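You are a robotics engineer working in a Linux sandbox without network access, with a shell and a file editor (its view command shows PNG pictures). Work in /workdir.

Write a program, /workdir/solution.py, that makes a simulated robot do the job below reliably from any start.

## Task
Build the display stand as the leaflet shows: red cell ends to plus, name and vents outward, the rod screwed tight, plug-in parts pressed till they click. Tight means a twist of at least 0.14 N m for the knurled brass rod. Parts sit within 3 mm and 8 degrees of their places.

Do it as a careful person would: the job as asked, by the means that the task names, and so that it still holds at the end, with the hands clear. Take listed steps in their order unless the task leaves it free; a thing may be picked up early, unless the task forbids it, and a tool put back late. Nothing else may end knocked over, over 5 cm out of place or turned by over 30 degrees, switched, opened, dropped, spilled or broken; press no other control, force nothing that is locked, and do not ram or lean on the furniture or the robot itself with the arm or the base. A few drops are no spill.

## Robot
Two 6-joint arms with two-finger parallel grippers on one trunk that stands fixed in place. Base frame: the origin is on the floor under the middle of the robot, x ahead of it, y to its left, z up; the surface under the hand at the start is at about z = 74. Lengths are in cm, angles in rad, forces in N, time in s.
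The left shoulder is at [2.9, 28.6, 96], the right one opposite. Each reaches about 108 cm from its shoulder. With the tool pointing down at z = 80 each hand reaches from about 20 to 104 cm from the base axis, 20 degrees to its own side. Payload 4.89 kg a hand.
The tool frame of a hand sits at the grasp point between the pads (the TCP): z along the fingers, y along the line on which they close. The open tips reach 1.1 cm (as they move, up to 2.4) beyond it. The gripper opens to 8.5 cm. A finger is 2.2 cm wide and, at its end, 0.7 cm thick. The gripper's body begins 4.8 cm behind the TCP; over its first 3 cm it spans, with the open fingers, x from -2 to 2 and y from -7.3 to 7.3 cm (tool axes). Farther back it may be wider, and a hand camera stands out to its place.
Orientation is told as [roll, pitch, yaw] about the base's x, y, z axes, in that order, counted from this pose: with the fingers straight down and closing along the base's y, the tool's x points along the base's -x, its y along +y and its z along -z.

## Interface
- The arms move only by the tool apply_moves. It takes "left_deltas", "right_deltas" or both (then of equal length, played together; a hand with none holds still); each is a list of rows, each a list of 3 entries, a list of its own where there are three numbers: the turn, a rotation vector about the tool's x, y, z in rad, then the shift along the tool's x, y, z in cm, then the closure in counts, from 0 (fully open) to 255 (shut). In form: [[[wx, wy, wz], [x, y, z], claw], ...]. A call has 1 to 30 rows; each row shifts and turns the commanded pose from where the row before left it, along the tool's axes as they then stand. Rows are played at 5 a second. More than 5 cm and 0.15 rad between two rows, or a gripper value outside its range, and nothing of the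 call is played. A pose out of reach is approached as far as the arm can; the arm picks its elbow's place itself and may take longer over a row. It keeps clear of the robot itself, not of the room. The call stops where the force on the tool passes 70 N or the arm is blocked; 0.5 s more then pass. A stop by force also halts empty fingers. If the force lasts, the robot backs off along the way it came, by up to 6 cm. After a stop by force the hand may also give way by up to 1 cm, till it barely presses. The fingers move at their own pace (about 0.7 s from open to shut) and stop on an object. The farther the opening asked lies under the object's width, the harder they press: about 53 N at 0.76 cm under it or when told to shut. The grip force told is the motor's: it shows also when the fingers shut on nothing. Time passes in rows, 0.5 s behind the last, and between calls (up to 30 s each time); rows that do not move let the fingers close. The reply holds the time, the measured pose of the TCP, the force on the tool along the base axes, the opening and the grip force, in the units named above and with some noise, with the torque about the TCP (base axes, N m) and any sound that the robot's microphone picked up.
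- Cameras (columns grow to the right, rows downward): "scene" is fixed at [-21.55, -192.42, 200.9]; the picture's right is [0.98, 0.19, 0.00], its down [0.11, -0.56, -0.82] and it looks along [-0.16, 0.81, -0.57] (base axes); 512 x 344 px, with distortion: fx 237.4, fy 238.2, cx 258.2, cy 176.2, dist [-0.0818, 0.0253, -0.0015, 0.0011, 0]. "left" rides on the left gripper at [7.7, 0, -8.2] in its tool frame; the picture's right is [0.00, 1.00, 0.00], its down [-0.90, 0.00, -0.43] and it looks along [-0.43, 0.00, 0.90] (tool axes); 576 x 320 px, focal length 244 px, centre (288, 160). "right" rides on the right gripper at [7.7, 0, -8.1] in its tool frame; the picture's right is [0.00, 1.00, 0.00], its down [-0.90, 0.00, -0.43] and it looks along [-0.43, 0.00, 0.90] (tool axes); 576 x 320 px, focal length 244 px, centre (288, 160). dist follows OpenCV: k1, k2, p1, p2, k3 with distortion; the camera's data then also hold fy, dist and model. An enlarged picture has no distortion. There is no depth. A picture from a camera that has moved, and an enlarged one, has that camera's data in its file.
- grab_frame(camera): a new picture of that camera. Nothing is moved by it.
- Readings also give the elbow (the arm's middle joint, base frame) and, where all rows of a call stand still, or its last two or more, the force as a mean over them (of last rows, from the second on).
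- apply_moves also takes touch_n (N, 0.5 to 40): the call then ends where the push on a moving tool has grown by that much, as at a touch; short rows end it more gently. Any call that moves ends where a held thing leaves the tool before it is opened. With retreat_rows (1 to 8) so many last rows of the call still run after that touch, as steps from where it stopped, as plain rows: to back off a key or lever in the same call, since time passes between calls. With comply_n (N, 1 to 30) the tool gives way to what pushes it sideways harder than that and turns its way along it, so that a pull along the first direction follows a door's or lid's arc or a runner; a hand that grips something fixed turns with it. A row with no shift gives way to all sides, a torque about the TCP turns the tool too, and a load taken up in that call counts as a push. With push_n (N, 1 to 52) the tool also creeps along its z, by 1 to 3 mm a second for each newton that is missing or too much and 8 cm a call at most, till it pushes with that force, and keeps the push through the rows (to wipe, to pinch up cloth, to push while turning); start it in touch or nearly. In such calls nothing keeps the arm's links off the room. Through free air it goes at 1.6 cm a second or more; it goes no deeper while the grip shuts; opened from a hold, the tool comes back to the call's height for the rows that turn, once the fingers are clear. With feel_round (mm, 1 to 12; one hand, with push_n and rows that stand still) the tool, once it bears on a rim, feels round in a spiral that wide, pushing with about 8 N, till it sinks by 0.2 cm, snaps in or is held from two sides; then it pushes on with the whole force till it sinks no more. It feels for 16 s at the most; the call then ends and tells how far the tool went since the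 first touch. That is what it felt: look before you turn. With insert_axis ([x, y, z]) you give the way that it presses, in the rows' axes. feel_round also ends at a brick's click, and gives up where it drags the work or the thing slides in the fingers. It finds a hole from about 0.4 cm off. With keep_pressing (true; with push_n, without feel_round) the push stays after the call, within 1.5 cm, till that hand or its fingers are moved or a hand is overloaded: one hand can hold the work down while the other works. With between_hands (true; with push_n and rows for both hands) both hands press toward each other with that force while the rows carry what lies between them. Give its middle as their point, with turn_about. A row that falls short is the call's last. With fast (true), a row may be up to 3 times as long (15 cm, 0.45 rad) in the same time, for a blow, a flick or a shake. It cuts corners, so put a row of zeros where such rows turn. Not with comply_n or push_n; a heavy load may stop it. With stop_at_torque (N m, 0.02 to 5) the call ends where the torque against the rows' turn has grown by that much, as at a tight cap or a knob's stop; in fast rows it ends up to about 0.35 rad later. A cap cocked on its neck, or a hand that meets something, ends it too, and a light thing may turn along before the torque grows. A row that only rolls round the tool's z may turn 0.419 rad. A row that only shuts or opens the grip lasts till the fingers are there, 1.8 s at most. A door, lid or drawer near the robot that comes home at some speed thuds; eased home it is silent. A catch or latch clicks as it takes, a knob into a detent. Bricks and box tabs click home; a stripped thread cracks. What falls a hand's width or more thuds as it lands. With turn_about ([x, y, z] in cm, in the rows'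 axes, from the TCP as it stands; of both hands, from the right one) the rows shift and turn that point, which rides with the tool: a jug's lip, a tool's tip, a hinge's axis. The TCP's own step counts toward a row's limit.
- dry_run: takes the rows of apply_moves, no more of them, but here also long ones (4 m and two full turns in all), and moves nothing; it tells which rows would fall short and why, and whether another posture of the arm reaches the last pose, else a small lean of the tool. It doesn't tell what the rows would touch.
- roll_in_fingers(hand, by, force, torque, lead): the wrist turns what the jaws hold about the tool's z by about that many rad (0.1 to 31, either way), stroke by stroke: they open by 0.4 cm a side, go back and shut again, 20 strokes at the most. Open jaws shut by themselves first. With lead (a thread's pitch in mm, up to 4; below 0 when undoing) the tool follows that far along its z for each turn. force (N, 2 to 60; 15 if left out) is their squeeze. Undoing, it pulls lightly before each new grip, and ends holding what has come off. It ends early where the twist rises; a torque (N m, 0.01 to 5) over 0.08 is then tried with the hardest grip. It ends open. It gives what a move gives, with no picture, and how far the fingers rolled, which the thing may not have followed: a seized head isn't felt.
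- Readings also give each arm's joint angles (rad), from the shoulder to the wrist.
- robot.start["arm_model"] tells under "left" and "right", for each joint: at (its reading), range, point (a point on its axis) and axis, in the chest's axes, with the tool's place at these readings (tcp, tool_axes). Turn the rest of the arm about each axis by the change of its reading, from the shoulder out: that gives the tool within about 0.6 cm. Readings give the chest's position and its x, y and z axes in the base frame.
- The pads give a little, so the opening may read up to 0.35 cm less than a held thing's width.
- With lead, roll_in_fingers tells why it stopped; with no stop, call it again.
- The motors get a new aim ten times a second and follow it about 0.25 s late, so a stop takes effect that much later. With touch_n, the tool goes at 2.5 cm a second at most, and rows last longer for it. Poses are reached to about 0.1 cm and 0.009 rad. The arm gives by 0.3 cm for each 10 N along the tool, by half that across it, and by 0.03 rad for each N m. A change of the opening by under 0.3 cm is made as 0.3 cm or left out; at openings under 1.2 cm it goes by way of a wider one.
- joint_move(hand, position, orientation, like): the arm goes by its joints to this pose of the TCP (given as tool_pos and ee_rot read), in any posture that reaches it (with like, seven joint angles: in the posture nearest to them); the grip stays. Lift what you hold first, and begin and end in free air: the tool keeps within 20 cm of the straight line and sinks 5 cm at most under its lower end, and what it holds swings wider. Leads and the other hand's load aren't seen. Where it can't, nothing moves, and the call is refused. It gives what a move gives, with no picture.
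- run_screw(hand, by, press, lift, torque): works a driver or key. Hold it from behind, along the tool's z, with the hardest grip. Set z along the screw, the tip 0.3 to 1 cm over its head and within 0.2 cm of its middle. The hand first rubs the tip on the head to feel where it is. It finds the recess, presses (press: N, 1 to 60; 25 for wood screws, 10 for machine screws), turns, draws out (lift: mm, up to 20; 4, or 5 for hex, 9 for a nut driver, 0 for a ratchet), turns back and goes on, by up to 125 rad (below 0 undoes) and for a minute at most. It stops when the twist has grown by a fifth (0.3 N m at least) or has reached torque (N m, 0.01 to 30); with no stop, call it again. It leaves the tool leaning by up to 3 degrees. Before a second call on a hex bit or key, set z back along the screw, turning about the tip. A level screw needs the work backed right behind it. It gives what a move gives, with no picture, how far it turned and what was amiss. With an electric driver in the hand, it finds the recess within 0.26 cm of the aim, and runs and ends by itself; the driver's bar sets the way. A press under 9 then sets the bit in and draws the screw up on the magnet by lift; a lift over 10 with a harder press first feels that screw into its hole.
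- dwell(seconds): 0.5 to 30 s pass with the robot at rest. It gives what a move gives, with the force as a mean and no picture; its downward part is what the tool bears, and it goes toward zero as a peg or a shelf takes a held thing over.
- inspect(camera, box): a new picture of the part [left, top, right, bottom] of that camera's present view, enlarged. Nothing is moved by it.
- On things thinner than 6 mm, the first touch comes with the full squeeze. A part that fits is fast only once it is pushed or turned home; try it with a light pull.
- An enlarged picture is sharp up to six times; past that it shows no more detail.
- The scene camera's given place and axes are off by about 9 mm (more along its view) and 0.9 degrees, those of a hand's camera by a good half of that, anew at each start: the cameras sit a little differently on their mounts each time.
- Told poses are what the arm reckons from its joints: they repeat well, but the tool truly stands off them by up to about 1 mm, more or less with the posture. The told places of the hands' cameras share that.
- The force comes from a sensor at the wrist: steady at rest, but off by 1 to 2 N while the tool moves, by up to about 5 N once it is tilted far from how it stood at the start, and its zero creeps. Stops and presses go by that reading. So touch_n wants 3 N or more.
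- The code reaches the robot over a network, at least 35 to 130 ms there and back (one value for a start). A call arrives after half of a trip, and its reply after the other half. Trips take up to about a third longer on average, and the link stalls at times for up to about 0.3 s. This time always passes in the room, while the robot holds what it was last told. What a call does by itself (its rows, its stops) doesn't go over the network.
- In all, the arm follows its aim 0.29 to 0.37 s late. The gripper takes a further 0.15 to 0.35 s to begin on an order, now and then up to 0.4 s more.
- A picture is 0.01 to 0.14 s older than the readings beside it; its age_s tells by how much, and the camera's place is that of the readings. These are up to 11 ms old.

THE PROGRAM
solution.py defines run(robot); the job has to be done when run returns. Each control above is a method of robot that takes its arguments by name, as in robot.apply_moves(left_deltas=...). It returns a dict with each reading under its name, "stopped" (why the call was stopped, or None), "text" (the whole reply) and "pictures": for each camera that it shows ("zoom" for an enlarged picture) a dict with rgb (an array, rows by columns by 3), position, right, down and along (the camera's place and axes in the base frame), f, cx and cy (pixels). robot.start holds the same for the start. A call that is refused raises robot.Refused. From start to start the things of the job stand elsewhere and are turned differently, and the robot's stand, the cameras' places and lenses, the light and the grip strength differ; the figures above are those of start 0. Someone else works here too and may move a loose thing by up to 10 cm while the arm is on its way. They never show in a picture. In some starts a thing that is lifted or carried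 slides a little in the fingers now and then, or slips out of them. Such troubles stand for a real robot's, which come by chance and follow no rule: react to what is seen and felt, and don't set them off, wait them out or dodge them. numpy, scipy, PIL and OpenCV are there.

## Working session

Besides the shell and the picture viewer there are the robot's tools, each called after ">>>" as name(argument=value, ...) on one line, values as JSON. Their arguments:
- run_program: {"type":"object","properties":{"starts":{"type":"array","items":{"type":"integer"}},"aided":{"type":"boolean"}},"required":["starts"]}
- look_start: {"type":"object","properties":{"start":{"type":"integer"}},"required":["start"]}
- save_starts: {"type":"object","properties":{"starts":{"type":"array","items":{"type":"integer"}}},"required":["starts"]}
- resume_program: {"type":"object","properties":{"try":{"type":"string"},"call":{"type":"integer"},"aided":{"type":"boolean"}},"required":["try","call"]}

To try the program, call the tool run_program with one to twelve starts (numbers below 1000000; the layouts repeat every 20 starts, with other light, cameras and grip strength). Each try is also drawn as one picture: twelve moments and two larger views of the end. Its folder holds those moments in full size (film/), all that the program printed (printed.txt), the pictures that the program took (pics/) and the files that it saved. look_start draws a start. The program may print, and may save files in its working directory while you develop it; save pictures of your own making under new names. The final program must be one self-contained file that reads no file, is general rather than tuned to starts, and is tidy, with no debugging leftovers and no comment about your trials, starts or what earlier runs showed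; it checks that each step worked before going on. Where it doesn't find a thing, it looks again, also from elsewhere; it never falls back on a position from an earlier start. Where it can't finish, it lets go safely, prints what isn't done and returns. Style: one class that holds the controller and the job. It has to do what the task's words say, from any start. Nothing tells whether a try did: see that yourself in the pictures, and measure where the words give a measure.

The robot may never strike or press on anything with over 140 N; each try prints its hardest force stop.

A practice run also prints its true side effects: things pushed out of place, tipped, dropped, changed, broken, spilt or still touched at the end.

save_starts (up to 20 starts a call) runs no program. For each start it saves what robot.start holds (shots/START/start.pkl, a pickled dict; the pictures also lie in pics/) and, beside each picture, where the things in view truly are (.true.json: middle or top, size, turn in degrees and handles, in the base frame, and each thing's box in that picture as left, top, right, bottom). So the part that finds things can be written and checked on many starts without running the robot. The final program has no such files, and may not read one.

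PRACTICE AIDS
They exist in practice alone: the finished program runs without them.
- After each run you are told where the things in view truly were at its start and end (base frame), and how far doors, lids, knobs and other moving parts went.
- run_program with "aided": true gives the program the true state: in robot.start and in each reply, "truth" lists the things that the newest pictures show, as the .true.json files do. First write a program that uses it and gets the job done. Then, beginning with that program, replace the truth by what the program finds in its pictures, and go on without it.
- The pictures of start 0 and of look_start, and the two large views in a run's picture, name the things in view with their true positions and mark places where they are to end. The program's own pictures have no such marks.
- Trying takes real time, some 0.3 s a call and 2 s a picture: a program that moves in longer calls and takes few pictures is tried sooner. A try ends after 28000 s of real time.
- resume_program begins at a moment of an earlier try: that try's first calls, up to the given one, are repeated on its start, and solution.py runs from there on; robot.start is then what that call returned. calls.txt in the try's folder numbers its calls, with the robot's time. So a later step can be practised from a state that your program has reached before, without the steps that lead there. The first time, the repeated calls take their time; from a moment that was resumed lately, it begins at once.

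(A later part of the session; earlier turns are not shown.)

```bash
cd /workdir/dev; cat see.py
```

```text
    # ---- Seeing

    def ground(self, points):
        """The height of the board or the table under the points."""
        local = carry(inverse(self.board), points)
        inside = np.all([(local[..., i] > low) & (local[..., i] < high) for i, (low, high) in enumerate(BOARD)], 0)
        return self.board[2, 3] - BOARD_THICK * ~inside

    def map_heights(self, but=None):
        """Note for each square millimetre of the table how high the things on it reach, leaving out one part."""
        self.heights = np.full((1400, 1800), -np.inf, np.float32)
        outlines = [carry(pose, solid.corners) for solids, pose in self.standing(but) for solid in solids]
        for corners in sorted(outlines, key=lambda corners: corners[:, 2].max()):
            cv2.fillConvexPoly(self.heights, cv2.convexHull(np.int32(10 * corners[:, 1::-1] + [900, 0])), corners[:, 2].max())

    def support(self, points):
        """The height of whatever is under the points."""
        cells = np.clip(np.int32(10 * points[..., :2] + [0, 900]), 0, np.subtract(self.heights.shape, 1))
        return np.maximum(self.ground(points), self.heights[cells[..., 0], cells[..., 1]])

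    def known(self, but=None):
        """The parts that have been found and are not in the working hand, leaving out one."""
        return [part for part in self.parts.values()
                if part.pose is not None and part is not but and not (self.held and part is self.held.part)]

    def standing(self, but=None):
        """The solids of the stand, the fixtures and the known parts but one, with their poses."""
        things = [(self.shapes["stand"].solids, self.stand), (fixtures(), self.board)]
        return things + [(part.body.solids, part.pose) for part in self.known(but)]

    def around(self, part, pose):
        """Those of the standing things that are near enough to hide or touch a part at a pose."""
        middle, things = carry(pose, part.body.middle), []
        for solids, place in self.standing(part):
            local = carry(inverse(place), middle[None])
            things.append(([solid for solid in solids if gap(solid, local)[0] < part.body.radius + 8], place))
        return [thing for thing in things if thing[0]]

    @staticmethod
    def rested(body, poses, level):
        """The poses, lowered or raised till the body touches the level under it."""
        poses = np.array(poses)
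        points = body.cloud[::1 + len(body.cloud) // 150] @ poses[:, :3, :3].transpose(0, 2, 1) + poses[:, None, :3, 3]
        poses[:, 2, 3] -= (points[..., 2] - level(points)).min(1)
        return poses

    def search(self, body, views, seeds, shift, turn, resting=False, rounds=10, keep=10, axes=np.eye(3)):
        """Climb from the best seeds to the poses whose colours fit the views best. Gives poses and merits, best first."""
        def merit(poses):
            total = sum(evidence(body, poses, view)[0] for view in views) / len(views)
            middles = poses[:, :3] @ np.r_[body.middle, 1]
            return total / body.shown.sum(1).mean() - resting * 0.1 * (middles[:, 2] - self.stand[2, 3]) / body.radius

        poses = self.rested(body, seeds, self.support) if resting else seeds
        poses = poses[np.argsort(-merit(poses))[:keep]]
        for size in 0.75 ** np.arange(rounds):
            noise = self.chance.normal(size=(len(poses), 30, 6)) * np.r_[shift, turn] * size
            noise *= self.chance.random(noise.shape) < 0.6
            noise[:, 0] = 0
            tried, noise = np.repeat(poses, 30, 0), noise.reshape(-1, 2, 3) @ axes.T
            middles = tried[:, :3] @ np.r_[body.middle, 1] + noise[:, 0]
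            tried[:, :3, :3] = Rotation.from_rotvec(noise[:, 1]).as_matrix() @ tried[:, :3, :3]
            tried[:, :3, 3] = middles - tried[:, :3, :3] @ body.middle
            tried = self.rested(body, tried, self.support) if resting else tried
            merits = merit(tried).reshape(-1, 30)
            poses = tried[merits.argmax(1) + 30 * np.arange(len(poses))]
        order = np.argsort(-merits.max(1))
        return poses[order], merits.max(1)[order]

    def screens(self, view):
        return [(gripper(round(view.width, 1))[:6], view.tool)]

    def fit(self, body, pose, views, play, reaches=(0.25, 0.15, 0.08, 0.05, 0.05), screens=(), lens=None, axes=np.eye(3)):
        """Move a body till its edges lie on those in the views. Play is how far it may be off, along and about the
        axes. With a lens, that is fitted too. Gives the pose and the share of its edges that were found."""
        change = np.r_[np.zeros(6), np.zeros(7) if lens is None else lens]
        basis = block_diag(axes, axes, np.eye(7))
        stiffness = basis * np.r_[play, LENS_PLAY * (1e-6 if lens is None else 1)] ** -2.0 @ basis.T
        middle, first, share = carry(pose, body.middle), pose, 0.0
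        for reach in reaches:
            slopes, misses, clarity, weights, widths = [], [], [], [], []
            for view in views:
                index = outline(body, pose, view, [*screens, *self.screens(view)])
                if len(index) < 10:
                    continue
                points = carry(pose, body.points[index])
                local = carry(inverse(view.pose), points)
                span = max(2, round(reach * view.focal / np.median(local[:, 2])))
                found, normals, weight = seek_edges(view, points, body.tangents[index] @ pose[:3, :3].T, span)
                offsets = (normals * local[:, :2]).sum(1) / local[:, 2]
                pull = np.c_[normals, -offsets] * view.focal / local[:, 2:]
                push = pull @ view.pose[:3, :3].T
                slopes.append(np.c_[push, np.cross(points - middle - change[:3], push), -pull, -np.cross(local, pull), offsets * view.focal])
                misses.append(((project(view, points) - found) * normals).sum(1))
                clarity.append(weight)
                weights.append(weight * min(1, 60 / len(index)))
                widths.append(np.full(len(index), 0.3 + span / 5))
            if not slopes:
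                break
            slopes, misses, clarity, weights, widths = map(np.concatenate, (slopes, misses, clarity, weights, widths))
            step = np.zeros(13)
            for _ in range(6):
                trust = weights / (1 + ((misses + slopes @ step) / widths) ** 2) ** 1.5 / widths ** 2
                step = -np.linalg.solve(slopes.T @ (slopes * trust[:, None]) + stiffness, slopes.T @ (trust * misses) + stiffness @ change)
            change += step
            share = np.mean((np.abs(misses + slopes @ step) < 0.6 + widths) * clarity)
            pose = frame(middle + change[:3], change[3:6]) @ frame(-middle) @ first
            if lens is not None:
                lens[:] = change[6:]
                for view in views:
                    self.correct(view, lens)
        return pose, share

    def patches(self, view, colour, size):
        """Where the view shows patches of a colour of about that size: points just above the ground."""
        cells = view.tones[1:-1, 1:-1]
        odds = np.where(cells >= 0, ODDS[COLOURS.index(colour), cells], -1)
        scale = size * view.focal / (view.pose[2, 3] - self.stand[2, 3])
        smooth = cv2.blur(odds, (round(scale) | 1,) * 2, borderType=cv2.BORDER_REPLICATE)
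        count, _, stats, middles = cv2.connectedComponentsWithStats(np.uint8(smooth > max(0.0, smooth.max() - 0.9)))
        middles = middles[1:][np.argsort(-stats[1:, 4])[:8]]
        rays = np.c_[(middles - view.centre) / view.focal, np.ones(len(middles))] @ view.pose[:3, :3].T
        return view.pose[:3, 3] + rays * ((self.stand[2, 3] + 1 - view.pose[2, 3]) / rays[:, 2:])

    def calibrate(self, hand, views, pose):
        """Fit a camera's mount and focal length, and the stand's pose, to views of the stand from several sides."""
        body, rows, places = self.shapes["stand"], [np.c_[np.zeros((3, 3)), 0.1 * np.eye(3)]], [np.zeros(3)]
        for view in views:
            guesses = self.search(body, [view], np.array([pose] * 5), [0.8, 0.8, 0.8], [0, 0, 0.02], rounds=12)[0]
            guess, _ = max((self.fit(body, guess, [view], [0.5, 0.5, 0.5, 0.01, 0.01, 0.02], (0.5, 0.3, 0.2, 0.1, 0.05))
                            for guess in guesses), key=lambda pair: pair[1])
            places.append(guess[:3, 3])
            rows.append(np.c_[np.eye(3), -view.told[:3, :3]])
        solved = np.linalg.lstsq(np.vstack(rows), np.concatenate(places), rcond=None)[0]
        self.lens[hand][:3] += solved[3:]
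        for view in views:
            self.correct(view, self.lens[hand])
        return self.fit(body, frame(solved[:3], rotvec(guess) * Z), views, [0.5, 0.5, 0.5, 1e-4, 1e-4, 0.02],
                        (0.4, 0.3, 0.2, 0.12, 0.08, 0.05, 0.05), lens=self.lens[hand])

    def guesses(self, part, views, spot, doubt, askew=False):
        """Poses in which a loose part may lie near a spot, going by its colours: flat as it can rest, or else askew."""
        body, found = part.body, []
        spots = spot + doubt * np.array([(x, y, 0) for x in (-1, 0, 1) for y in (-1, 0, 1)])
        for up in askew_ups(part.kind) if askew else RESTS[part.kind]:
            turns = Rotation.from_rotvec(np.outer(np.arange(24) * np.pi / 12, Z)) * Rotation.align_vectors(Z, up)[0]
            seeds = np.tile(np.eye(4), (len(spots), len(turns), 1, 1))
            seeds[..., :3, :3] = turns.as_matrix()
            seeds[..., :3, 3] = spots[:, None] - turns.apply(body.middle)
            for tilt in (0.2,) if askew else (0, min(0.25, 0.8 / body.radius)):
                shift, turn = [0.3 + doubt / 2] * 2 + [0], [tilt, tilt, 0.2]
                found += list(self.search(body, views, seeds.reshape(-1, 4, 4), shift, turn, True, keep=4)[0][:2])
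        return found

    def match(self, body, pose, views):
        """How well a body's colours fit the views at a pose, from -1 to 1."""
        right, shown = np.sum([evidence(body, pose[None], view) for view in views], 0)[:, 0]
        return right / max(shown, 0.3 * body.shown.sum(1).mean())

    @staticmethod
    def holes_seen(body, pose, views):
        """Above zero where a body's holes look dark in the views that should show them, below zero where they don't."""
        total = 0.0
        for view, hole in product(views, [solid for solid in body.solids if solid.flat]):
            middle, eye = hole.corners.mean(0), carry(inverse(pose), view.pose[:3, 3])
            if unit(eye - middle) @ hole.normals[-1] > 0.25 and not hidden(body.solids, middle[None], eye)[0]:
                inside, around = [brightness(view, carry(pose, middle + size * (hole.corners - middle))) for size in (0.5, 1.5)]
                total += np.clip(around - inside, 0, 0.25) - 0.1
        return total

    def rated(self, part, pose, views, reaches=(0.25, 0.15, 0.08, 0.05, 0.05), tilt=0.1):
        """A loose part's pose fitted to the edges, with how well it then explains the views: about 1 is good."""
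        body, around = part.body, self.around(part, pose)
        pose, share = self.fit(body, pose, views, [0.2, 0.2, 0.2, tilt, tilt, 0.1], reaches, around)
        high, low = [self.rested(body, [pose], level)[0, 2, 3] for level in (self.support, self.ground)]
        amiss = max(0, pose[2, 3] - high - 0.25, low - pose[2, 3] - 0.25)
        if part.kind in PANELS:
            depths = [-gap(solid, carry(inverse(place) @ pose, body.cloud)).min() for solids, place in around for solid in solids]
            amiss += np.clip(2 * (max(depths, default=0) - 0.12), 0, 0.3)
        mistaken = any(gap(solid, carry(inverse(other.pose) @ pose, body.middle[None]))[0] < 0 for other in self.known(part)
                       for solid in other.body.solids if solid.colour == body.solids[0].colour)
        shown = np.mean([len(outline(body, pose, view, around)) for view in views]) / body.sharp.sum()
        plain = 0.01 * pose[2, 2] + (0.08 if part.kind in PANELS else 0.04) * (np.abs(pose[2, :3]).max() > 0.998)
        return Record(pose=pose, rating=share * min(1, shown / 0.22) + 0.4 * self.match(body, pose, views) + plain - amiss - mistaken)

    def identify(self, part, views, spot, hints=()):
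        """The pose of a loose part from close views, with its rating. Hints are poses that it may have."""
        body, fits = part.body, []
        self.map_heights(part)
        for askew in (False, True):
            poses = self.guesses(part, views, spot, 0.15 * body.radius, askew) + ([] if askew else list(hints))
            fits += [self.rated(part, pose, views) for pose in poses]
            fits += [self.rated(part, pose, views, tilt=1e-4) for pose in poses if np.abs(pose[2, :3]).max() > 0.998]
            best = max(fits, key=lambda found: found.rating)
            if not 0.2 < best.rating < 0.9:
                break
        for _ in range(5 * (0.3 < best.rating < (1.15 if part.kind in PANELS else 0.9))):
            better = max((self.rated(part, best.pose @ nudge, views) for nudge in nudges(part.kind)), key=lambda found: found.rating)
            if better.rating < best.rating + 0.01:
                break
            best = better
        alike = [best.pose @ frame(body.middle, turn) @ frame(-body.middle) for turn in LOOKALIKES.get(part.kind, [])]
        best = max([best] + [self.rated(part, pose, views, (0.15, 0.08, 0.05, 0.04)) for pose in alike],
                   key=lambda found: found.rating + self.holes_seen(body, found.pose, views) + 0.08 * found.pose[2, 2] * (part.kind in ROUND))
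        upright = abs(best.pose[2, :3]).argmax()
        up = best.pose[:3, upright] * np.sign(best.pose[2, upright])
        if up[2] > np.cos(0.06) and np.abs((body.corners - body.middle) @ best.pose[:3, :3].T @ (up - Z)).max() < 0.15:
            middle = carry(best.pose, body.middle)
            level = frame(middle, np.cross(up, Z)) @ frame(-middle) @ best.pose
            best.pose = self.fit(body, level, views, [0.1, 0.1, 0.05, 1e-4, 1e-4, 0.05], (0.08, 0.05, 0.04), self.around(part, level))[0]
        if part.kind in PANELS:
            best.pose = max((best.pose @ flip for flip in FLIPS), key=lambda pose: self.way_round(part, pose, views))
        return best

    def way_round(self, part, pose, views):
        """How likely a panel is to lie this way round: by its cut lower corners, its marks and how it was last known."""
        unmoved = np.abs(carry(pose, part.body.middle) - carry(part.pose, part.body.middle)).max() < 1
        edges = self.fit(part.body, pose, views, [1e-3] * 6, (0.04,), self.around(part, pose))[1]
        marks = self.marks_seen(part, pose, views) if part.kind == "long panel" else 0
        return 3 * part.body.radius * edges + marks + 0.3 * pose[2, 2] + (0.15 + 0.3 * unmoved) * pose[:3, 1] @ part.pose[:3, 1]

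    def marks_seen(self, part, pose, views):
        """Above zero where the views show letters or vents on a long panel's marked face, or none on its plain one."""
        screens, total = self.around(part, pose), 0.0
        for view in views:
            way, contrasts = unit(carry(inverse(pose), view.pose[:3, 3]) - part.body.middle), []
            for height in (1.8, 2.0, 2.2, 2.4, 2.6):
                band = carry(pose, [(0.3 * np.sign(way[0]), y, height) for y in np.linspace(-3, 3, 120)])
                seen = self.cells_at(view, band) >= 0
                for solids, place in screens:
                    seen &= ~hidden(solids, carry(inverse(place), band), carry(inverse(place), view.pose[:3, 3]), 0.1)
                if abs(way[0]) > 0.3 and seen.mean() > 0.5:
                    column, row = project(view, band[seen]).astype(int).T
                    light = tone(view.image[row, column])[:, 0]
                    contrasts.append(np.median(np.abs(light[8:] - light[:-8])))
            total -= way[0] * np.clip(max(contrasts, default=0.05) / 0.05 - 1, -1, 1)
        return total

    @staticmethod
    def blank(view, solids, pose, wholly=True):
        """Take solids out of a view: all that they cover, or only what has their colours there."""
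        cells = view.tones[1:-1, 1:-1]
        for colour in {solid.colour for solid in solids}:
            covered = silhouette(view, [solid for solid in solids if solid.colour == colour], pose)
            covered = cv2.dilate(covered, np.ones((round(view.focal / 150) | 1,) * 2)) > 0
            cells[covered & (wholly or ODDS[COLOURS.index(colour), cells] > -0.5)] = -1

    @staticmethod
    def cells_at(view, points):
        column, row = np.clip(project(view, points) + 1, 0, np.subtract(view.tones.shape[::-1], 1)).astype(int).T
        return view.tones[row, column]

    def spot_stand(self, views):
        """Place the stand and its board roughly, by their colours in some views. True if they show it."""
        body, found = self.shapes["stand"], []
        for spot in thinned(np.concatenate([self.patches(view, "brown", 5) for view in views]), 4):
            seeds = np.array([frame(spot + [x, y, -1], heading * Z) for x in (-3, 0, 3) for y in (-6, -3, 0, 3, 6) for heading in (-0.5, 0, 0.5)])
            poses, merits = self.search(body, views, seeds, [1.5, 1.5, 0], [0, 0, 0.15], keep=8)
            found.append((merits[0], poses[0]))
        pose = max(found, key=lambda pair: pair[0], default=(0, None))[1]
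        if pose is None or self.match(body, pose, views) < 0.3:
            return False
        self.board = self.stand = pose
        return True

    def spot(self, part, views):
        """Where wide views may show a loose part: poses with their ratings, the likeliest first."""
        body, spots, found = part.body, [], []
        self.map_heights(part)
        for spot in np.concatenate([self.patches(view, *SIGNS[part.kind]) for view in views]):
            local = carry(inverse(self.board), spot)
            if (np.abs(local[:2] + [5, 0]) < [40, 62]).all() and all(np.linalg.norm(spot - other) > 1.5 for other in spots):
                spots.append(spot)
        for spot in spots:
            ring = spot + body.radius * 0.7 * np.array([0 * X, X, -X, Y, -Y])
            seen = [np.mean(self.cells_at(view, ring) >= 0) / np.linalg.norm(view.pose[:3, 3] - spot) for view in views]
            near = [views[i] for i in np.argsort(seen)[::-1][:3] if seen[i] > 0]
            for pose in self.guesses(part, near, spot, min(1.2, 0.3 * body.radius)) if near else []:
                if self.match(body, pose, near) > -0.2:
                    found.append(self.rated(part, pose, near, (0.4, 0.3, 0.2)))
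                    found[-1].rating *= max(np.mean(self.cells_at(view, carry(pose, body.skin)) >= 0) for view in near) ** 0.5
        return sorted(found, key=lambda each: -each.rating)

    def spot_cloth(self, views):
        """Points on top of any heap of cloth beside the board."""
        grid = np.stack(np.meshgrid(np.arange(-40, 45, 1.0), np.arange(-80, 80, 1.0), 0.0, indexing="ij"), -1)
        points = carry(self.board, grid.reshape(-1, 3))
        cells = np.array([self.cells_at(view, points) for view in views])
        odds = np.where(cells >= 0, ODDS[COLOURS.index("cloth"), cells], np.inf).min(0)
        cloth = np.uint8((odds > 0) & np.isfinite(odds) & (self.ground(points) < self.board[2, 3])).reshape(grid.shape[:2])
        cloth = cv2.morphologyEx(cv2.morphologyEx(cloth, cv2.MORPH_CLOSE, np.ones((3, 3))), cv2.MORPH_OPEN, np.ones((3, 3)))
        heights = np.minimum(1.6 * cv2.distanceTransform(cloth, cv2.DIST_L2, 3), 14).ravel()
        return (points + np.outer(heights, Z))[heights > 0]
```

```bash
cd /workdir/dev; cat plan.py
```

```text
    # ---- Planning

    def obstacles(self, but=None, now=True):
        """Points on all that stands about, but for one part, and on the other hand if it now holds something out."""
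        clouds = [carry(self.board, board_cloud()), carry(self.stand, self.shapes["stand"].cloud), self.cloth]
        other = OTHER[self.hand]
        if now and self.loads[other]:
            clouds.append(carry(self.aim[other], gripper_cloud(round(self.width(other), 1))))
        return np.concatenate(clouds + [carry(part.pose, part.body.cloud) for part in self.known(but)])

    def room(self, tool, width, cloud, load=None):
        """The least gap that a hand and its load leave to the ground and the obstacles, beyond a small margin."""
        solids = gripper(round(width, 1))
        margins = np.where(np.arange(len(solids)) < 4, 0.08, 0.45)
        corners = carry(tool, np.concatenate([solid.corners for solid in solids]))
        least = (corners[:, 2] - self.ground(corners) - np.repeat(margins, [len(solid.corners) for solid in solids])).min()
        if least < 0:
            return least
        local = carry(inverse(tool), cloud)
        near = local[(np.abs(local - [2.2, 0, -10]) < [9.7, 9.2, 14]).all(1)]
        for solid, margin in zip(solids, margins):
            least = min(least, gap(solid, near).min(initial=9) - margin)
        if load:
            local = carry(inverse(load.grip), local)
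            near = local[np.linalg.norm(local - load.part.body.middle, axis=1) < load.part.body.radius + 2]
            corners = carry(tool @ load.grip, load.part.body.corners)
            least = min(least, (corners[:, 2] - self.ground(corners)).min(), *[gap(solid, near).min(initial=9) for solid in load.part.body.solids])
        return min(least, 1.5)

    def reaches(self, hand, tool, cloud):
        """Whether an arm can take a pose with its forearm and wrist well clear of everything, the parked arm included."""
        posture = self.posture(hand, tool)
        if not posture or SIDE[hand] * tool[1, 3] < -FARTHEST_ACROSS:
            return False
        links = np.concatenate([np.linspace(a, b, 4) for a, b in zip(posture.corners, posture.corners[1:])])
        over_chest = (links[:, 0] < 22) & (links[:, 2] < 100)
        if over_chest.any() or links[:, 2].min() < self.stand[2, 3] + 10:
            return False
        tall = cloud[cloud[:, 2] > links[:, 2].min() - 9]
        return (np.linalg.norm(tall[:, None] - links, axis=2) > 8.5).all()

    def route(self, hand, goal):
        """Tool poses that lead clear of everything to a goal: straight if possible, else over the top."""
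        start, cloud, width = self.aim[hand], self.obstacles(), max(self.width(hand), OPEN * (1 - self.claw[hand] / 255))
        need = min(1.2, *[self.room(tool, width, cloud, self.held) - 0.1 for tool in (start, goal)])
        low = min(start[2, 3], goal[2, 3])
        for inward, rise in product((0, 8, 18), (0, 2, 4, 6, 8, 12, 17, 23, 30)):
            stops = [start]
            for tool in (start, goal) if rise else ():
                above = raised(tool, max(0, low + rise - tool[2, 3]))
                stops.append(frame(-inward * unit(tool[:3, 3] * [1, 1, 0]) * (not self.posture(hand, above))) @ above)
            stops.append(goal)
            legs = [self.line(hand, a, b, 2.5 if self.held else 4.0) for a, b in zip(stops, stops[1:]) if not np.allclose(a, b)]
            poses = [pose for leg in legs for pose in leg]
            if all(self.reaches(hand, pose, cloud) and self.room(pose, width, cloud, self.held) > need for pose in poses[:-1]):
                return poses + [goal]
        return None

    def vantage(self, hand, points, eye, attitudes=ATTITUDES):
        """A tool pose that puts the camera at the eye with the points in view, or None."""
        cloud, width, best, most = self.obstacles(), round(self.width(hand), 1), None, 0.6
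        for yaw, pitch in attitudes:
            turn = turned(Z, yaw) @ turned(Y, pitch) @ DOWN
            tool = frame(eye - turn @ self.mount[hand][:3, 3], turn)
            camera = self.camera(hand, tool)
            seen = (np.abs(project(camera, points) - camera.centre) < camera.centre * 0.97).all(1)
            seen &= ~hidden(gripper(width)[:6], carry(inverse(tool), points), self.mount[hand][:3, 3], 0.4)
            if seen.mean() > most and self.reaches(hand, tool, cloud) and self.room(tool, width, cloud, self.held) > 1.2:
                best, most = tool, seen.mean() + 0.1
        return best

    def access(self, hand, part, pose, grasp, cloud, rise):
        """The best way to have a part in a grasp at a pose: with room to come and go, empty and loaded, or None."""
        tools = pose @ np.array(SYMMETRIES[part.kind]) @ grasp.pose
        costs = 1.5 * (1 + tools[:, 2, 2]) + 0.06 * (1 + tools[:, 0, 0]) + 3 * tools[:, 2, 1] ** 2
        for miss in part.misses:
            alike = np.abs((tools[:, :3, :3] * miss[:3, :3]).sum(1)).min(1) > 0.97
            costs += 0.25 * alike * (np.linalg.norm(tools[:, :3, 3] - miss[:3, 3], axis=1) < 1)
        usable = (tools[:, 2, 2] < -0.3) & (np.abs(tools[:, 2, 1]) < 0.82)
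        best, enough, whole = None, np.inf, np.r_[cloud, carry(pose, part.body.cloud)]
        for tool, cost in [(tools[i], costs[i]) for i in np.argsort(costs) if usable[i]]:
            if cost >= enough:
                break
            checks = [(tool, grasp.width + 0.8, cloud), (tool, grasp.width, cloud)]
            checks += [(backed(tool, by), grasp.width + 0.8, whole) for by in (0, 1.5, 3, APPROACH)]
            checks += [(raised(tool, by), grasp.width, cloud) for by in np.linspace(1.5, rise, 3)]
            rooms = list(takewhile(lambda room: room > 0, (self.room(*check) for check in checks)))
            if len(rooms) < len(checks):
                continue
            cost += 0.3 * np.exp(-min(rooms[:2] + rooms[-3:]) / 0.3)
            if cost < enough and all(self.reaches(hand, each, cloud) for each in (tool, backed(tool, APPROACH), raised(tool, rise))):
                best, enough = Record(tool=tool, grip=inverse(tool) @ pose, cost=cost), cost
        return best

    def reacher(self, hand, part, pose, rise):
        """A function that tells, and remembers, the access to a part at a pose for the number of a grasp."""
        cloud = self.obstacles(part, now=pose is part.pose)
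        cloud = cloud[np.linalg.norm(cloud[:, :2] - pose[:2, 3], axis=1) < 45]
        return lru_cache(None)(lambda number: self.access(hand, part, pose, grasps(part.kind)[number], cloud, rise))

    @staticmethod
    def transfer(hand, part, source, target, purpose):
        """The best grasp that has access at both ends of a move, or None. The purpose is "seat", "rest" or "offer"."""
        best = None
        for number, grasp in enumerate(grasps(part.kind)):
            if best and grasp.cost > best.cost:
                break
            if grasp.suits[purpose] and source(number) and target(number):
                take, give = source(number), target(number)
                if not best or grasp.cost + take.cost + give.cost < best.cost:
                    best = Record(hand=hand, purpose=purpose, width=grasp.width, take=take.tool, give=give.tool,
                                  goal=give.tool @ take.grip, cost=grasp.cost + take.cost + give.cost)
        return best

    def free_poses(self, part, turn):
        """The handiest few poses in which a part, turned so, rests on level ground with room around it."""
        footprint = thinned((part.body.cloud - part.body.middle) @ turn.T * [1, 1, 0], 0.3 * part.body.radius ** 0.5)
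        grid = carry(self.board, [(x, y, 0) for x in range(-30, 16, 2) for y in range(-40, 41, 2)])
        level = np.ptp(self.ground(grid[:, None] + footprint + 0.7 * unit(footprint)), axis=1) == 0
        grid = grid[level & (grid[:, 0] > NEAREST)]
        cloud = self.obstacles(part, now=False)
        cloud = thinned(cloud[cloud[:, 2] > self.board[2, 3] + 0.1] * [1, 1, 0], 0.5)
        space = cKDTree(cloud[:, :2]).query((grid[:, None] + footprint)[..., :2])[0].min(1)
        cost = 0.08 * np.linalg.norm(grid - carry(self.stand, -12 * X), axis=1) + 0.05 * np.linalg.norm(grid - part.pose[:3, 3], axis=1)
        order, spots = np.argsort(cost - np.minimum(space, 8)), []
        for spot in grid[order][space[order] > 1]:
            if len(spots) < 4 and all(np.linalg.norm(spot - other) > 9 for other in spots):
                spots.append(spot)
        return [self.rested(part.body, [frame(spot - turn @ part.body.middle, turn)], self.ground)[0] for spot in spots]

    def stopovers(self, part, pose, upright):
        """Groups of poses in which a part may be set down on its way, upright or else on a side or as it lies."""
        ups = (pose @ np.array(SYMMETRIES[part.kind]))[:, 2, :3]
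        sides = sorted(unit(np.array(RESTS[part.kind][1:], float).reshape(-1, 3)), key=lambda side: -(ups @ side).max())
        for up in [Z] if upright else [pose[2, :3]] if part.kind in PANELS else [*sides[:2], pose[2, :3]]:
            spins = SPINS[::24 if part.kind in ROUND and upright else 2]
            turns = [spin[:3, :3] @ Rotation.align_vectors(Z, up)[0].as_matrix() for spin in spins]
            for group in zip_longest(*[self.free_poses(part, turn) for turn in turns]):
                yield [pose for pose in group if pose is not None]

    def transfers(self, hand, part, source, targets, purpose):
        """The possible transfers of a part to any of some poses, the best first."""
        steps = [self.transfer(hand, part, source, self.reacher(hand, part, target, LIFT), purpose) for target in targets]
        return sorted(filter(None, steps), key=lambda step: step.cost)

    def next_step(self, hand, part, pose, depth, seats):
        """A transfer that seats a part, or after which at most so many more do; at depth 3, any that takes it to a free
        place. A flat panel is offered to the other hand."""
        source = self.reacher(hand, part, pose, LIFT)
        if depth == 0:
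            return self.transfer(hand, part, source, seats[hand], "seat")
        if depth == 2 and part.kind in PANELS:
            top = unit(Z - SIDE[hand] * Y)
            offers = [frame(MIDAIR - 2.2 * top, np.c_[np.cross(way, top), way, top]) for way in (X, -X)]
            return next(iter(self.transfers(hand, part, source, offers, "offer")), None)
        if not any(source(number) for number in range(len(grasps(part.kind)))):
            return None
        for targets in self.stopovers(part, pose, depth == 1):
            steps = self.transfers(hand, part, source, targets, "rest")
            for step in [step for step in steps if not np.allclose(step.take, step.give, atol=0.4)][:6]:
                if depth == 3 or any(self.next_step(each, part, step.goal, depth - 1, seats) for each in (hand, OTHER[hand])):
                    return step
        return None

    def plan(self, part, hands=HANDS, depths=4):
        """The first transfer on the shortest way to a part's seat, or None."""
        seats = {hand: self.reacher(hand, part, self.seat(part), SEATS[part.name][2] + HOVER) for hand in HANDS}
        if not any(seats[hand](number) for number, grasp in enumerate(grasps(part.kind)) if grasp.suits["seat"] for hand in HANDS):
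            raise RuntimeError(f"there is no room to put the {part.name} in")
        steps = (self.next_step(hand, part, part.pose, depth, seats)
                 for depth, hand in product(range(depths), sorted(hands, key=lambda each: each != self.hand)))
        return next(filter(None, steps), None)

    def stroke(self, hand, part):
        """A pose for the shut fingers behind a part or on top of it, and a shift that slides it towards more room; or None."""
        cloud, own = self.obstacles(part), carry(part.pose, part.body.cloud)
        middle, foot = own.mean(0), np.maximum(own[:, 2], self.ground(own)).min()
        bars = cKDTree(cloud[cloud[:, 2] > foot + 0.1])

        def merit(way):
            gaps = [min(2, bars.query(own + by * way)[0].min()) for by in (0, 1, 2, 4, 6)]
            barred = min(gaps) < min(0.4, gaps[0] - 0.15)
            return sum(gaps) - 10 * barred - way @ unit(middle - carry(self.stand, -12 * X)) + self.chance.random()

        heading = np.arctan2(*part.pose[1::-1, np.ptp(part.body.corners, axis=0).argmax()])
        ways = sorted((bearing(heading + step * np.pi / 8, np.pi / 2) for step in range(16)), key=merit, reverse=True)
        tops = thinned(carry(part.pose, part.body.skin[part.body.outward @ part.pose[2, :3] > 0.45]), 0.5)
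        tops = tops[np.argsort(np.linalg.norm((tops - middle)[:, :2], axis=1))][:20]
        shoves = [(way, np.r_[middle[:2], foot + 0.2], -way) for way in ways if merit(way) > -1]
        drags = list(product(ways[:4], tops, [Z]))
        for length, (way, spot, back), turn in product((7, 3), drags + shoves if len(part.misses) % 3 == 2 else shoves + drags, SPINS[6::6] + SPINS[:1]):
            inside = frame(spot + finger_reach(0) * Z, np.c_[way, np.cross(way, Z), -Z]) @ turn
            tools = (frame(by * back) @ inside for by in np.arange(0.4, 2 * part.body.radius, 0.4))
            tool = next((tool for tool in tools if self.room(tool, 0, own) > 0.05), inside)
            path = [frame(by * way) @ tool for by in range(length + 1)]
            if tool is not inside and all(self.room(each, 0, cloud) > 0 and self.reaches(hand, each, cloud) for each in path):
                return Record(tool=tool, shift=length * way, on_top=back is Z)
        return None

    def seat(self, part):
        host, pose, _ = SEATS[part.name]
        return (self.stand if host == "stand" else self.parts[host].pose) @ pose
```

```bash
cd /workdir/dev; sed -n 1,300p job.py
```

```text
    # ---- Going about

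    def go(self, goal):
        """Take the working hand to a goal by a clear route. True if it got there."""
        for _ in range(3):
            poses = self.route(self.hand, goal)
            if poses and self.play(self.hand, poses):
                return True
            if not poses or self.reply["stopped"]:
                break
        return False

    def is_parked(self, hand):
        return np.linalg.norm(self.aim[hand] - PARKED[hand]) < 0.6

    def park(self):
        hand = self.hand
        if not self.is_parked(hand) and not self.go(PARKED[hand]):
            self.creep(raised(self.aim[hand], 8), 0.45, 15)
            if not self.go(PARKED[hand]):
                raise RuntimeError(f"the {hand} hand finds no way aside")

    def use(self, hand):
        """Make a hand the working one, and park the other."""
        if hand != self.hand:
            self.park()
            self.switch()

    def switch(self):
        """Go on with the other hand. Each arm reckons places a little differently, so all poses go over to its reckoning."""
        if self.held:
            self.held.part.pose = self.tool(self.hand) @ self.held.grip
        self.hand = OTHER[self.hand]
        board = self.boards.get(self.hand, self.board)
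        self.shift(board @ inverse(self.board), self.known())
        self.board = board

    def shift(self, change, parts):
        self.stand = change @ self.stand
        for part in parts:
            part.pose = change @ part.pose

    def jaws(self, opening):
        aim = self.aim[self.hand]
        self.claw[self.hand] = int(np.clip(round(255 * (1 - opening / OPEN)), 0, 255))
        if self.play(self.hand, [aim]):
            self.aim[self.hand] = aim

    def withdraw(self, opening):
        self.jaws(opening)
        self.move(self.hand, backed(self.aim[self.hand], APPROACH), 1.2)

    def creep(self, goal, stride, force):
        """Move in a straight line till the goal or a touch. Gives the distance that is left."""
        start = self.aim[self.hand]
        shift, turn = goal[:3, 3] - start[:3, 3], rotvec(inverse(start) @ goal)
        count = int(max(np.linalg.norm(shift) / stride, np.linalg.norm(turn) / 0.05)) + 1
        poses = [frame(start[:3, 3] + share * shift, start[:3, :3] @ turned(turn, share)) for share in np.arange(1, count + 1) / count]
        self.play(self.hand, poses + [goal], touch_n=force)
        return (goal - self.tool(self.hand))[:3, 3] @ unit(shift)

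    # ---- Looking about

    def look_from(self, points, eyes, attitudes=ATTITUDES):
        """Bring the camera to the first of the eyes from which it can see the points. True if there is one."""
        for eye in eyes:
            tool = self.vantage(self.hand, points, eye, attitudes)
            if tool is not None and self.go(tool):
                return True
        return False

    def overview(self, spot, pitch=0.0):
        """A wide view from high over a spot, or from as near to that as the arm gets: a list of one view or none."""
        eyes = [spot * [1, 1, 0] - back * unit(spot * [1, 1, 0]) + (TABLE + 46) * Z for back in range(0, 30, 3)]
        attitudes = [(0, pitch)]
        ahead = turned(Y, pitch) @ DOWN @ self.mount[self.hand][:3, 2]
        return next(([self.panorama(self.hand)] for eye in eyes if self.look_from(eye + 30 * ahead[None], [eye], attitudes)), [])

    def survey(self):
        """Find the stand, calibrate both cameras on it, and find all else."""
        views = []
        for hand, side in SIDE.items():
            self.use(hand)
            own = []
            for spot in [(58, 20 * side, 0), (75, 0, 0), (50, -15 * side, 0), (70, 45 * side, 0)]:
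                own += self.overview(np.array(spot, float), 0.44)
                if self.boards or own and self.spot_stand(own):
                    break
            else:
                raise RuntimeError("the stand's floor is nowhere to be seen")
            own += self.overview(carry(self.stand, (-9, 27 * side, 0)))
            if not self.boards:
                self.spot_stand(own)
            self.cloth = self.spot_cloth(views + own)
            self.board = self.stand = self.boards[hand] = self.gauge(own)
            views += own
        for name, place in RACK.items():
            self.parts[name].pose = self.board @ place
        self.explain(views)
        for kind in SIGNS:
            for part in self.parts.values():
                if part.kind == kind and part.pose is None:
                    spots = self.spot(part, views)
                    if spots and spots[0].rating > 0.3:
                        part.pose = spots[0].pose
                        self.explain(views)

    def gauging_views(self):
        corners, views = carry(self.stand, self.shapes["stand"].corners), []
        for yaw, pitch, azimuth, slant in GAUGING:
            for less in (0, 0.1, 0.2, 0.3, 0.45):
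                eye = self.stand[:3, 3] + 2 * Z + 27 * bearing(azimuth, slant + less)
                if self.look_from(corners, [eye], [(yaw, pitch - less)]):
                    views.append(self.close_up(self.hand, corners))
                    break
        return views

    def gauge(self, wide):
        """Calibrate the working hand's camera on the stand. Gives the stand's pose."""
        lens, close = self.lens[self.hand], []
        for attempt in range(6):
            lens[:] = 0
            close = close if attempt % 3 else self.gauging_views()
            for view in close + wide:
                self.correct(view, lens)
            self.spot_stand(close + wide)
            pose, share = self.calibrate(self.hand, close, self.stand)
            if share > 0.7 - 0.03 * attempt:
                for view in wide:
                    self.correct(view, lens)
                play, reaches = [0.5, 0.5, 0.5, 1e-4, 1e-4, 0.02], (0.3, 0.2, 0.12, 0.08, 0.05, 0.05)
                return self.fit(self.shapes["stand"], pose, close + wide, play, reaches, lens=lens)[0]
        raise RuntimeError(f"the {self.hand} camera does not make out the stand")

    def explain(self, views, lost=None):
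        """Take all that is known out of the views. A part that is lost may lie on the other things, so only their colours go."""
        for view in views:
            self.blank(view, [LEAFLET, LABEL], self.board, not lost)
            self.blank(view, self.shapes["stand"].solids, self.stand, not lost)
            for part in self.known(lost):
                self.blank(view, part.body.solids, part.pose, not lost or part.body.radius < 4)

    def study(self, part, pose, hints=()):
        """Look closely from several sides at a place where a part may be. Gives its pose there with a rating."""
        middle, radius = carry(pose, part.body.middle), part.body.radius
        points = middle + (0.8 * radius + 0.7) * np.array([X, -X, Y, -Y, Z * min(1, 2 / radius)])
        views = []
        for azimuth, slant in SIDES:
            eyes = [middle + (24 + radius / 2) * bearing(np.pi + (azimuth - np.pi) * (1 - less), slant + less / 2) for less in (0, 0.2, 0.4)]
            eyes = [eye for eye in eyes if self.shows(part, pose, eye)]
            if self.look_from(points, eyes):
                views.append(self.close_up(self.hand, points))
                if len(views) == 3:
                    found = self.identify(part, views, middle, hints)
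                    if not 0.35 < found.rating < 0.8:
                        return found
        return self.identify(part, views, middle, hints) if len(views) > 1 else Record(pose=pose, rating=0.0)

    def shows(self, part, pose, eye):
        """Whether the things around leave most of a part open to an eye."""
        points = carry(pose, part.body.skin[(part.body.outward @ pose[:3, :3].T) @ (eye - pose[:3, 3]) > 0])
        covered = np.zeros(len(points), bool)
        for solids, place in self.around(part, pose):
            covered |= hidden(solids, carry(inverse(place), points), carry(inverse(place), eye))
        return covered.mean() < 0.5

    def find(self, part):
        """Measure a loose part's pose; if it isn't where it was, look around for it."""
        best, last = Record(rating=0.0), self.stand[:3, 3]
        if part.pose is not None:
            last, hints = carry(part.pose, part.body.middle), [part.pose]
            self.map_heights(part)
            likely = self.rested(part.body, [part.pose], self.support)[0]
            if np.linalg.norm((part.pose - self.seat(part))[:2, 3]) < 1.5:
                hints += [raised(self.seat(part), by) for by in np.arange(0, SEATS[part.name][2] + 0.3, 0.3)]
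                likely = raised(self.seat(part), SEATS[part.name][2] / 4)
            hints += [self.board @ place for place in RACK.values() if part.kind in PANELS
                      and np.linalg.norm((self.board @ place - part.pose)[:2, 3]) < 4]
            best = self.study(part, likely, hints)
        views, places = [], []
        lookouts = [(last + 6 * X, 0.44), (last - 16 * X, 0)]
        lookouts += [(carry(self.board, (x, y, 0)), pitch) for x, pitch in ((-9, 0), (-18, 0.44)) for y in (24, -24)]
        for spot, pitch in lookouts:
            if best.rating > 0.65:
                break
            self.use(self.nearer_hand(spot))
            views += self.overview(spot, pitch)
            self.explain(views, part)
            most = len(places) + 2
            for guess in self.spot(part, views) if views else []:
                middle = carry(guess.pose, part.body.middle)
                if best.rating <= 0.65 and guess.rating > 0.3 and len(places) < most and all(np.linalg.norm(middle - other) > 2 for other in places):
                    places.append(middle)
                    self.use(self.nearer_hand(middle))
                    best = max(best, self.study(part, guess.pose, [guess.pose]), key=lambda found: found.rating)
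        if best.rating < 0.5:
            raise RuntimeError(f"the {part.name} is nowhere to be seen")
        part.pose = best.pose

    def nearer_hand(self, spot):
        return self.hand if (spot - self.board[:3, 3])[1] * SIDE[self.hand] > -6 else OTHER[self.hand]

    def glance(self, part, play=(0.1, 0.1, 0.005, 0.001, 0.001, 0.02)):
        """Check from where the hand is that a part still lies there, and refine its pose. True if it does."""
        view = self.close_up(self.hand, carry(part.pose, part.body.corners), 12)
        reaches = (0.4, 0.3) * bool(self.loads[OTHER[self.hand]]) + (0.2, 0.12, 0.08, 0.05)
        pose, share = self.fit(part.body, part.pose, [view], play, reaches, self.around(part, part.pose))
        if share + 0.3 * self.match(part.body, pose, [view]) < 0.35:
            return False
        part.pose = pose
        return True

    def refit(self, host=None):
        """Measure from where the hand is the pose of a part in the stand, or of the whole by its floor or its lid.
        True if it was made out."""
        body, pose = (host.body, host.pose) if host else (self.shapes["stand"], self.stand)
        screens = self.around(host, pose) if host else [(part.body.solids, part.pose) for part in self.known()]
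        if self.held:
            screens.append((self.held.part.body.solids, self.tool(self.hand) @ self.held.grip))
        view = self.close_up(self.hand, carry(pose, body.corners))
        play = [0.1, 0.1, 0.005, 0.001, 0.001, 0.005] if host else [0.15, 0.15, 0.03, 1e-4, 1e-4, 0.01]
        found, share = self.fit(body, pose, [view], play, (0.35, 0.2, 0.12, 0.08, 0.05, 0.04), screens)
        if share > 0.45 and host and host.kind != "lid":
            host.pose = found
        elif share > 0.45:
            self.shift(found @ inverse(pose), [part for part in self.parts.values() if part.seated])
        return share > 0.45

    def find_stand(self):
        """Look around for the stand when it is no longer where it was."""
        lid = self.parts["lid"]
        body, last = (lid.body, lid.pose) if lid.seated else (self.shapes["stand"], self.stand)
        views = self.overview(last[:3, 3] - 14 * X)
        if views:
            seeds = [last @ frame((x, y, 0), heading * Z) for x, y in product(range(-12, 13, 3), repeat=2) for heading in (-0.5, 0, 0.5)]
            fits = [self.fit(body, pose, views, [0.5, 0.5, 0.002, 1e-4, 1e-4, 0.05], (0.8, 0.5, 0.3, 0.2, 0.15))
                    for pose in [last, *self.search(body, views, np.array(seeds), [1.5, 1.5, 0], [0, 0, 0.15])[0]]]
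            pose, share = max(fits, key=lambda pair: pair[1])
            if share > 0.4:
                self.shift(pose @ inverse(last), [part for part in self.parts.values() if part.seated])

    def height_in_seat(self, part):
        """How far a part stands above its seat, or None if it isn't in line with it."""
        seat = self.seat(part)
        shift = carry(part.pose, part.body.middle) - carry(seat, part.body.middle)
        twist = min(np.linalg.norm(rotvec(inverse(seat) @ part.pose @ turn)) for turn in SYMMETRIES[part.kind])
        return shift[2] if np.hypot(*shift[:2]) < 0.28 and twist < 0.18 else None

    def is_home(self, part):
        height = self.height_in_seat(part)
        return height is not None and height < 0.2 and (part.fast or part.kind not in (*PLUG_INS, "rod"))

    # ---- Handling

    def turn_seen(self):
        """How far a large held part has turned between the fingers, as the parked hand sees it from the side; or None."""
        held, other = self.held, OTHER[self.hand]
        if held.part.body.radius < 4 or not self.is_parked(other):
            return None
        body, tool = held.part.body, self.boards[other] @ inverse(self.board) @ self.tool(self.hand)
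        view = self.close_up(other, carry(tool @ held.grip, body.corners), 5)
        screens = [(gripper(round(held.width, 1)), tool), *self.around(held.part, tool @ held.grip)]
        play, reaches = [0.2, 0.2, 0.4, 0.002, 0.05, 0.002], (0.5, 0.3, 0.2, 0.12, 0.1)
        fits = [self.fit(body, raised(tool @ swivel(turn) @ held.grip, -slide), [view], play, reaches, screens, axes=tool[:3, :3])
                for slide, turn in product((0, 0.5), (0, -0.06, 0.06, -0.13, 0.13))]
        turns = [(rotvec(inverse(tool) @ pose @ inverse(held.grip))[1], share) for pose, share in fits]
        turn, share = max(turns, key=lambda pair: pair[1] - 0.5 * abs(pair[0]))
        return turn * (abs(turn) > 0.015) if share > 0.5 else None

    def weigh_up(self):
        """Measure how the held part sits between the fingers, in which it may have slid down or turned."""
        held, tool, seen = self.held, self.tool(self.hand), self.turn_seen()
        body, pose = held.part.body, tool @ swivel(seen or 0) @ held.grip
        view = self.close_up(self.hand, carry(pose, body.corners), 25)
        down = unit(tool[2, 1] * tool[:3, 1] - Z)
        axes, fits = np.c_[np.cross(tool[:3, 1], down), tool[:3, 1], down], []
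        aside, askew = (0.05, 0.02) if body.radius > 4 else (0.003, 0.002)
        for slide, turn in [(0, 0), *product((0.1, 0.35, 0.6), (0, -0.08, 0.08) if seen is None else (0,))]:
            start = frame(slide * down) @ tool @ swivel(turn) @ inverse(tool) @ pose
            play = [0.02 if turn else 0.002, aside, 0.3 if slide else 0.002, 0.001, 0.1 if turn else 0.001, askew]
            found, share = self.fit(body, start, [view], play, (0.2, 0.12, 0.08, 0.05, 0.04), axes=axes)
            risen = (carry(pose, body.middle) - carry(found, body.middle)) @ down > 0.15
            fits.append((share + 0.3 * self.match(body, found, [view]) - 0.04 * (slide > 0) - 0.2 * (turn != 0) - risen, found))
        held.grip = inverse(view.tool) @ max(fits, key=lambda pair: pair[0])[1]

    def close_in(self, part, tool, width):
        """Bring the open fingers to a pose at a part, checking on the way that it is still there. True if they got there."""
        planned, cloud = inverse(part.pose) @ tool, self.obstacles(part)
        spare = next((spare for spare in (2.0, 1.4) if min(self.room(backed(tool, by), width + spare, cloud) for by in (0, 2, APPROACH)) > 0), 0.8)
        self.jaws(width and width + spare)
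        if not self.go(backed(tool, APPROACH)) or not self.glance(part) and width:
            return False
        tool = part.pose @ planned
        if self.creep(backed(tool, 0.8), 0.45, 8) < 0.3 and self.creep(tool, 0.15, 5) < 0.2 and (not width or self.glance(part)):
            return True
        self.move(self.hand, backed(tool, APPROACH), 1.2)
        return False

    def grip(self, part, step):
```

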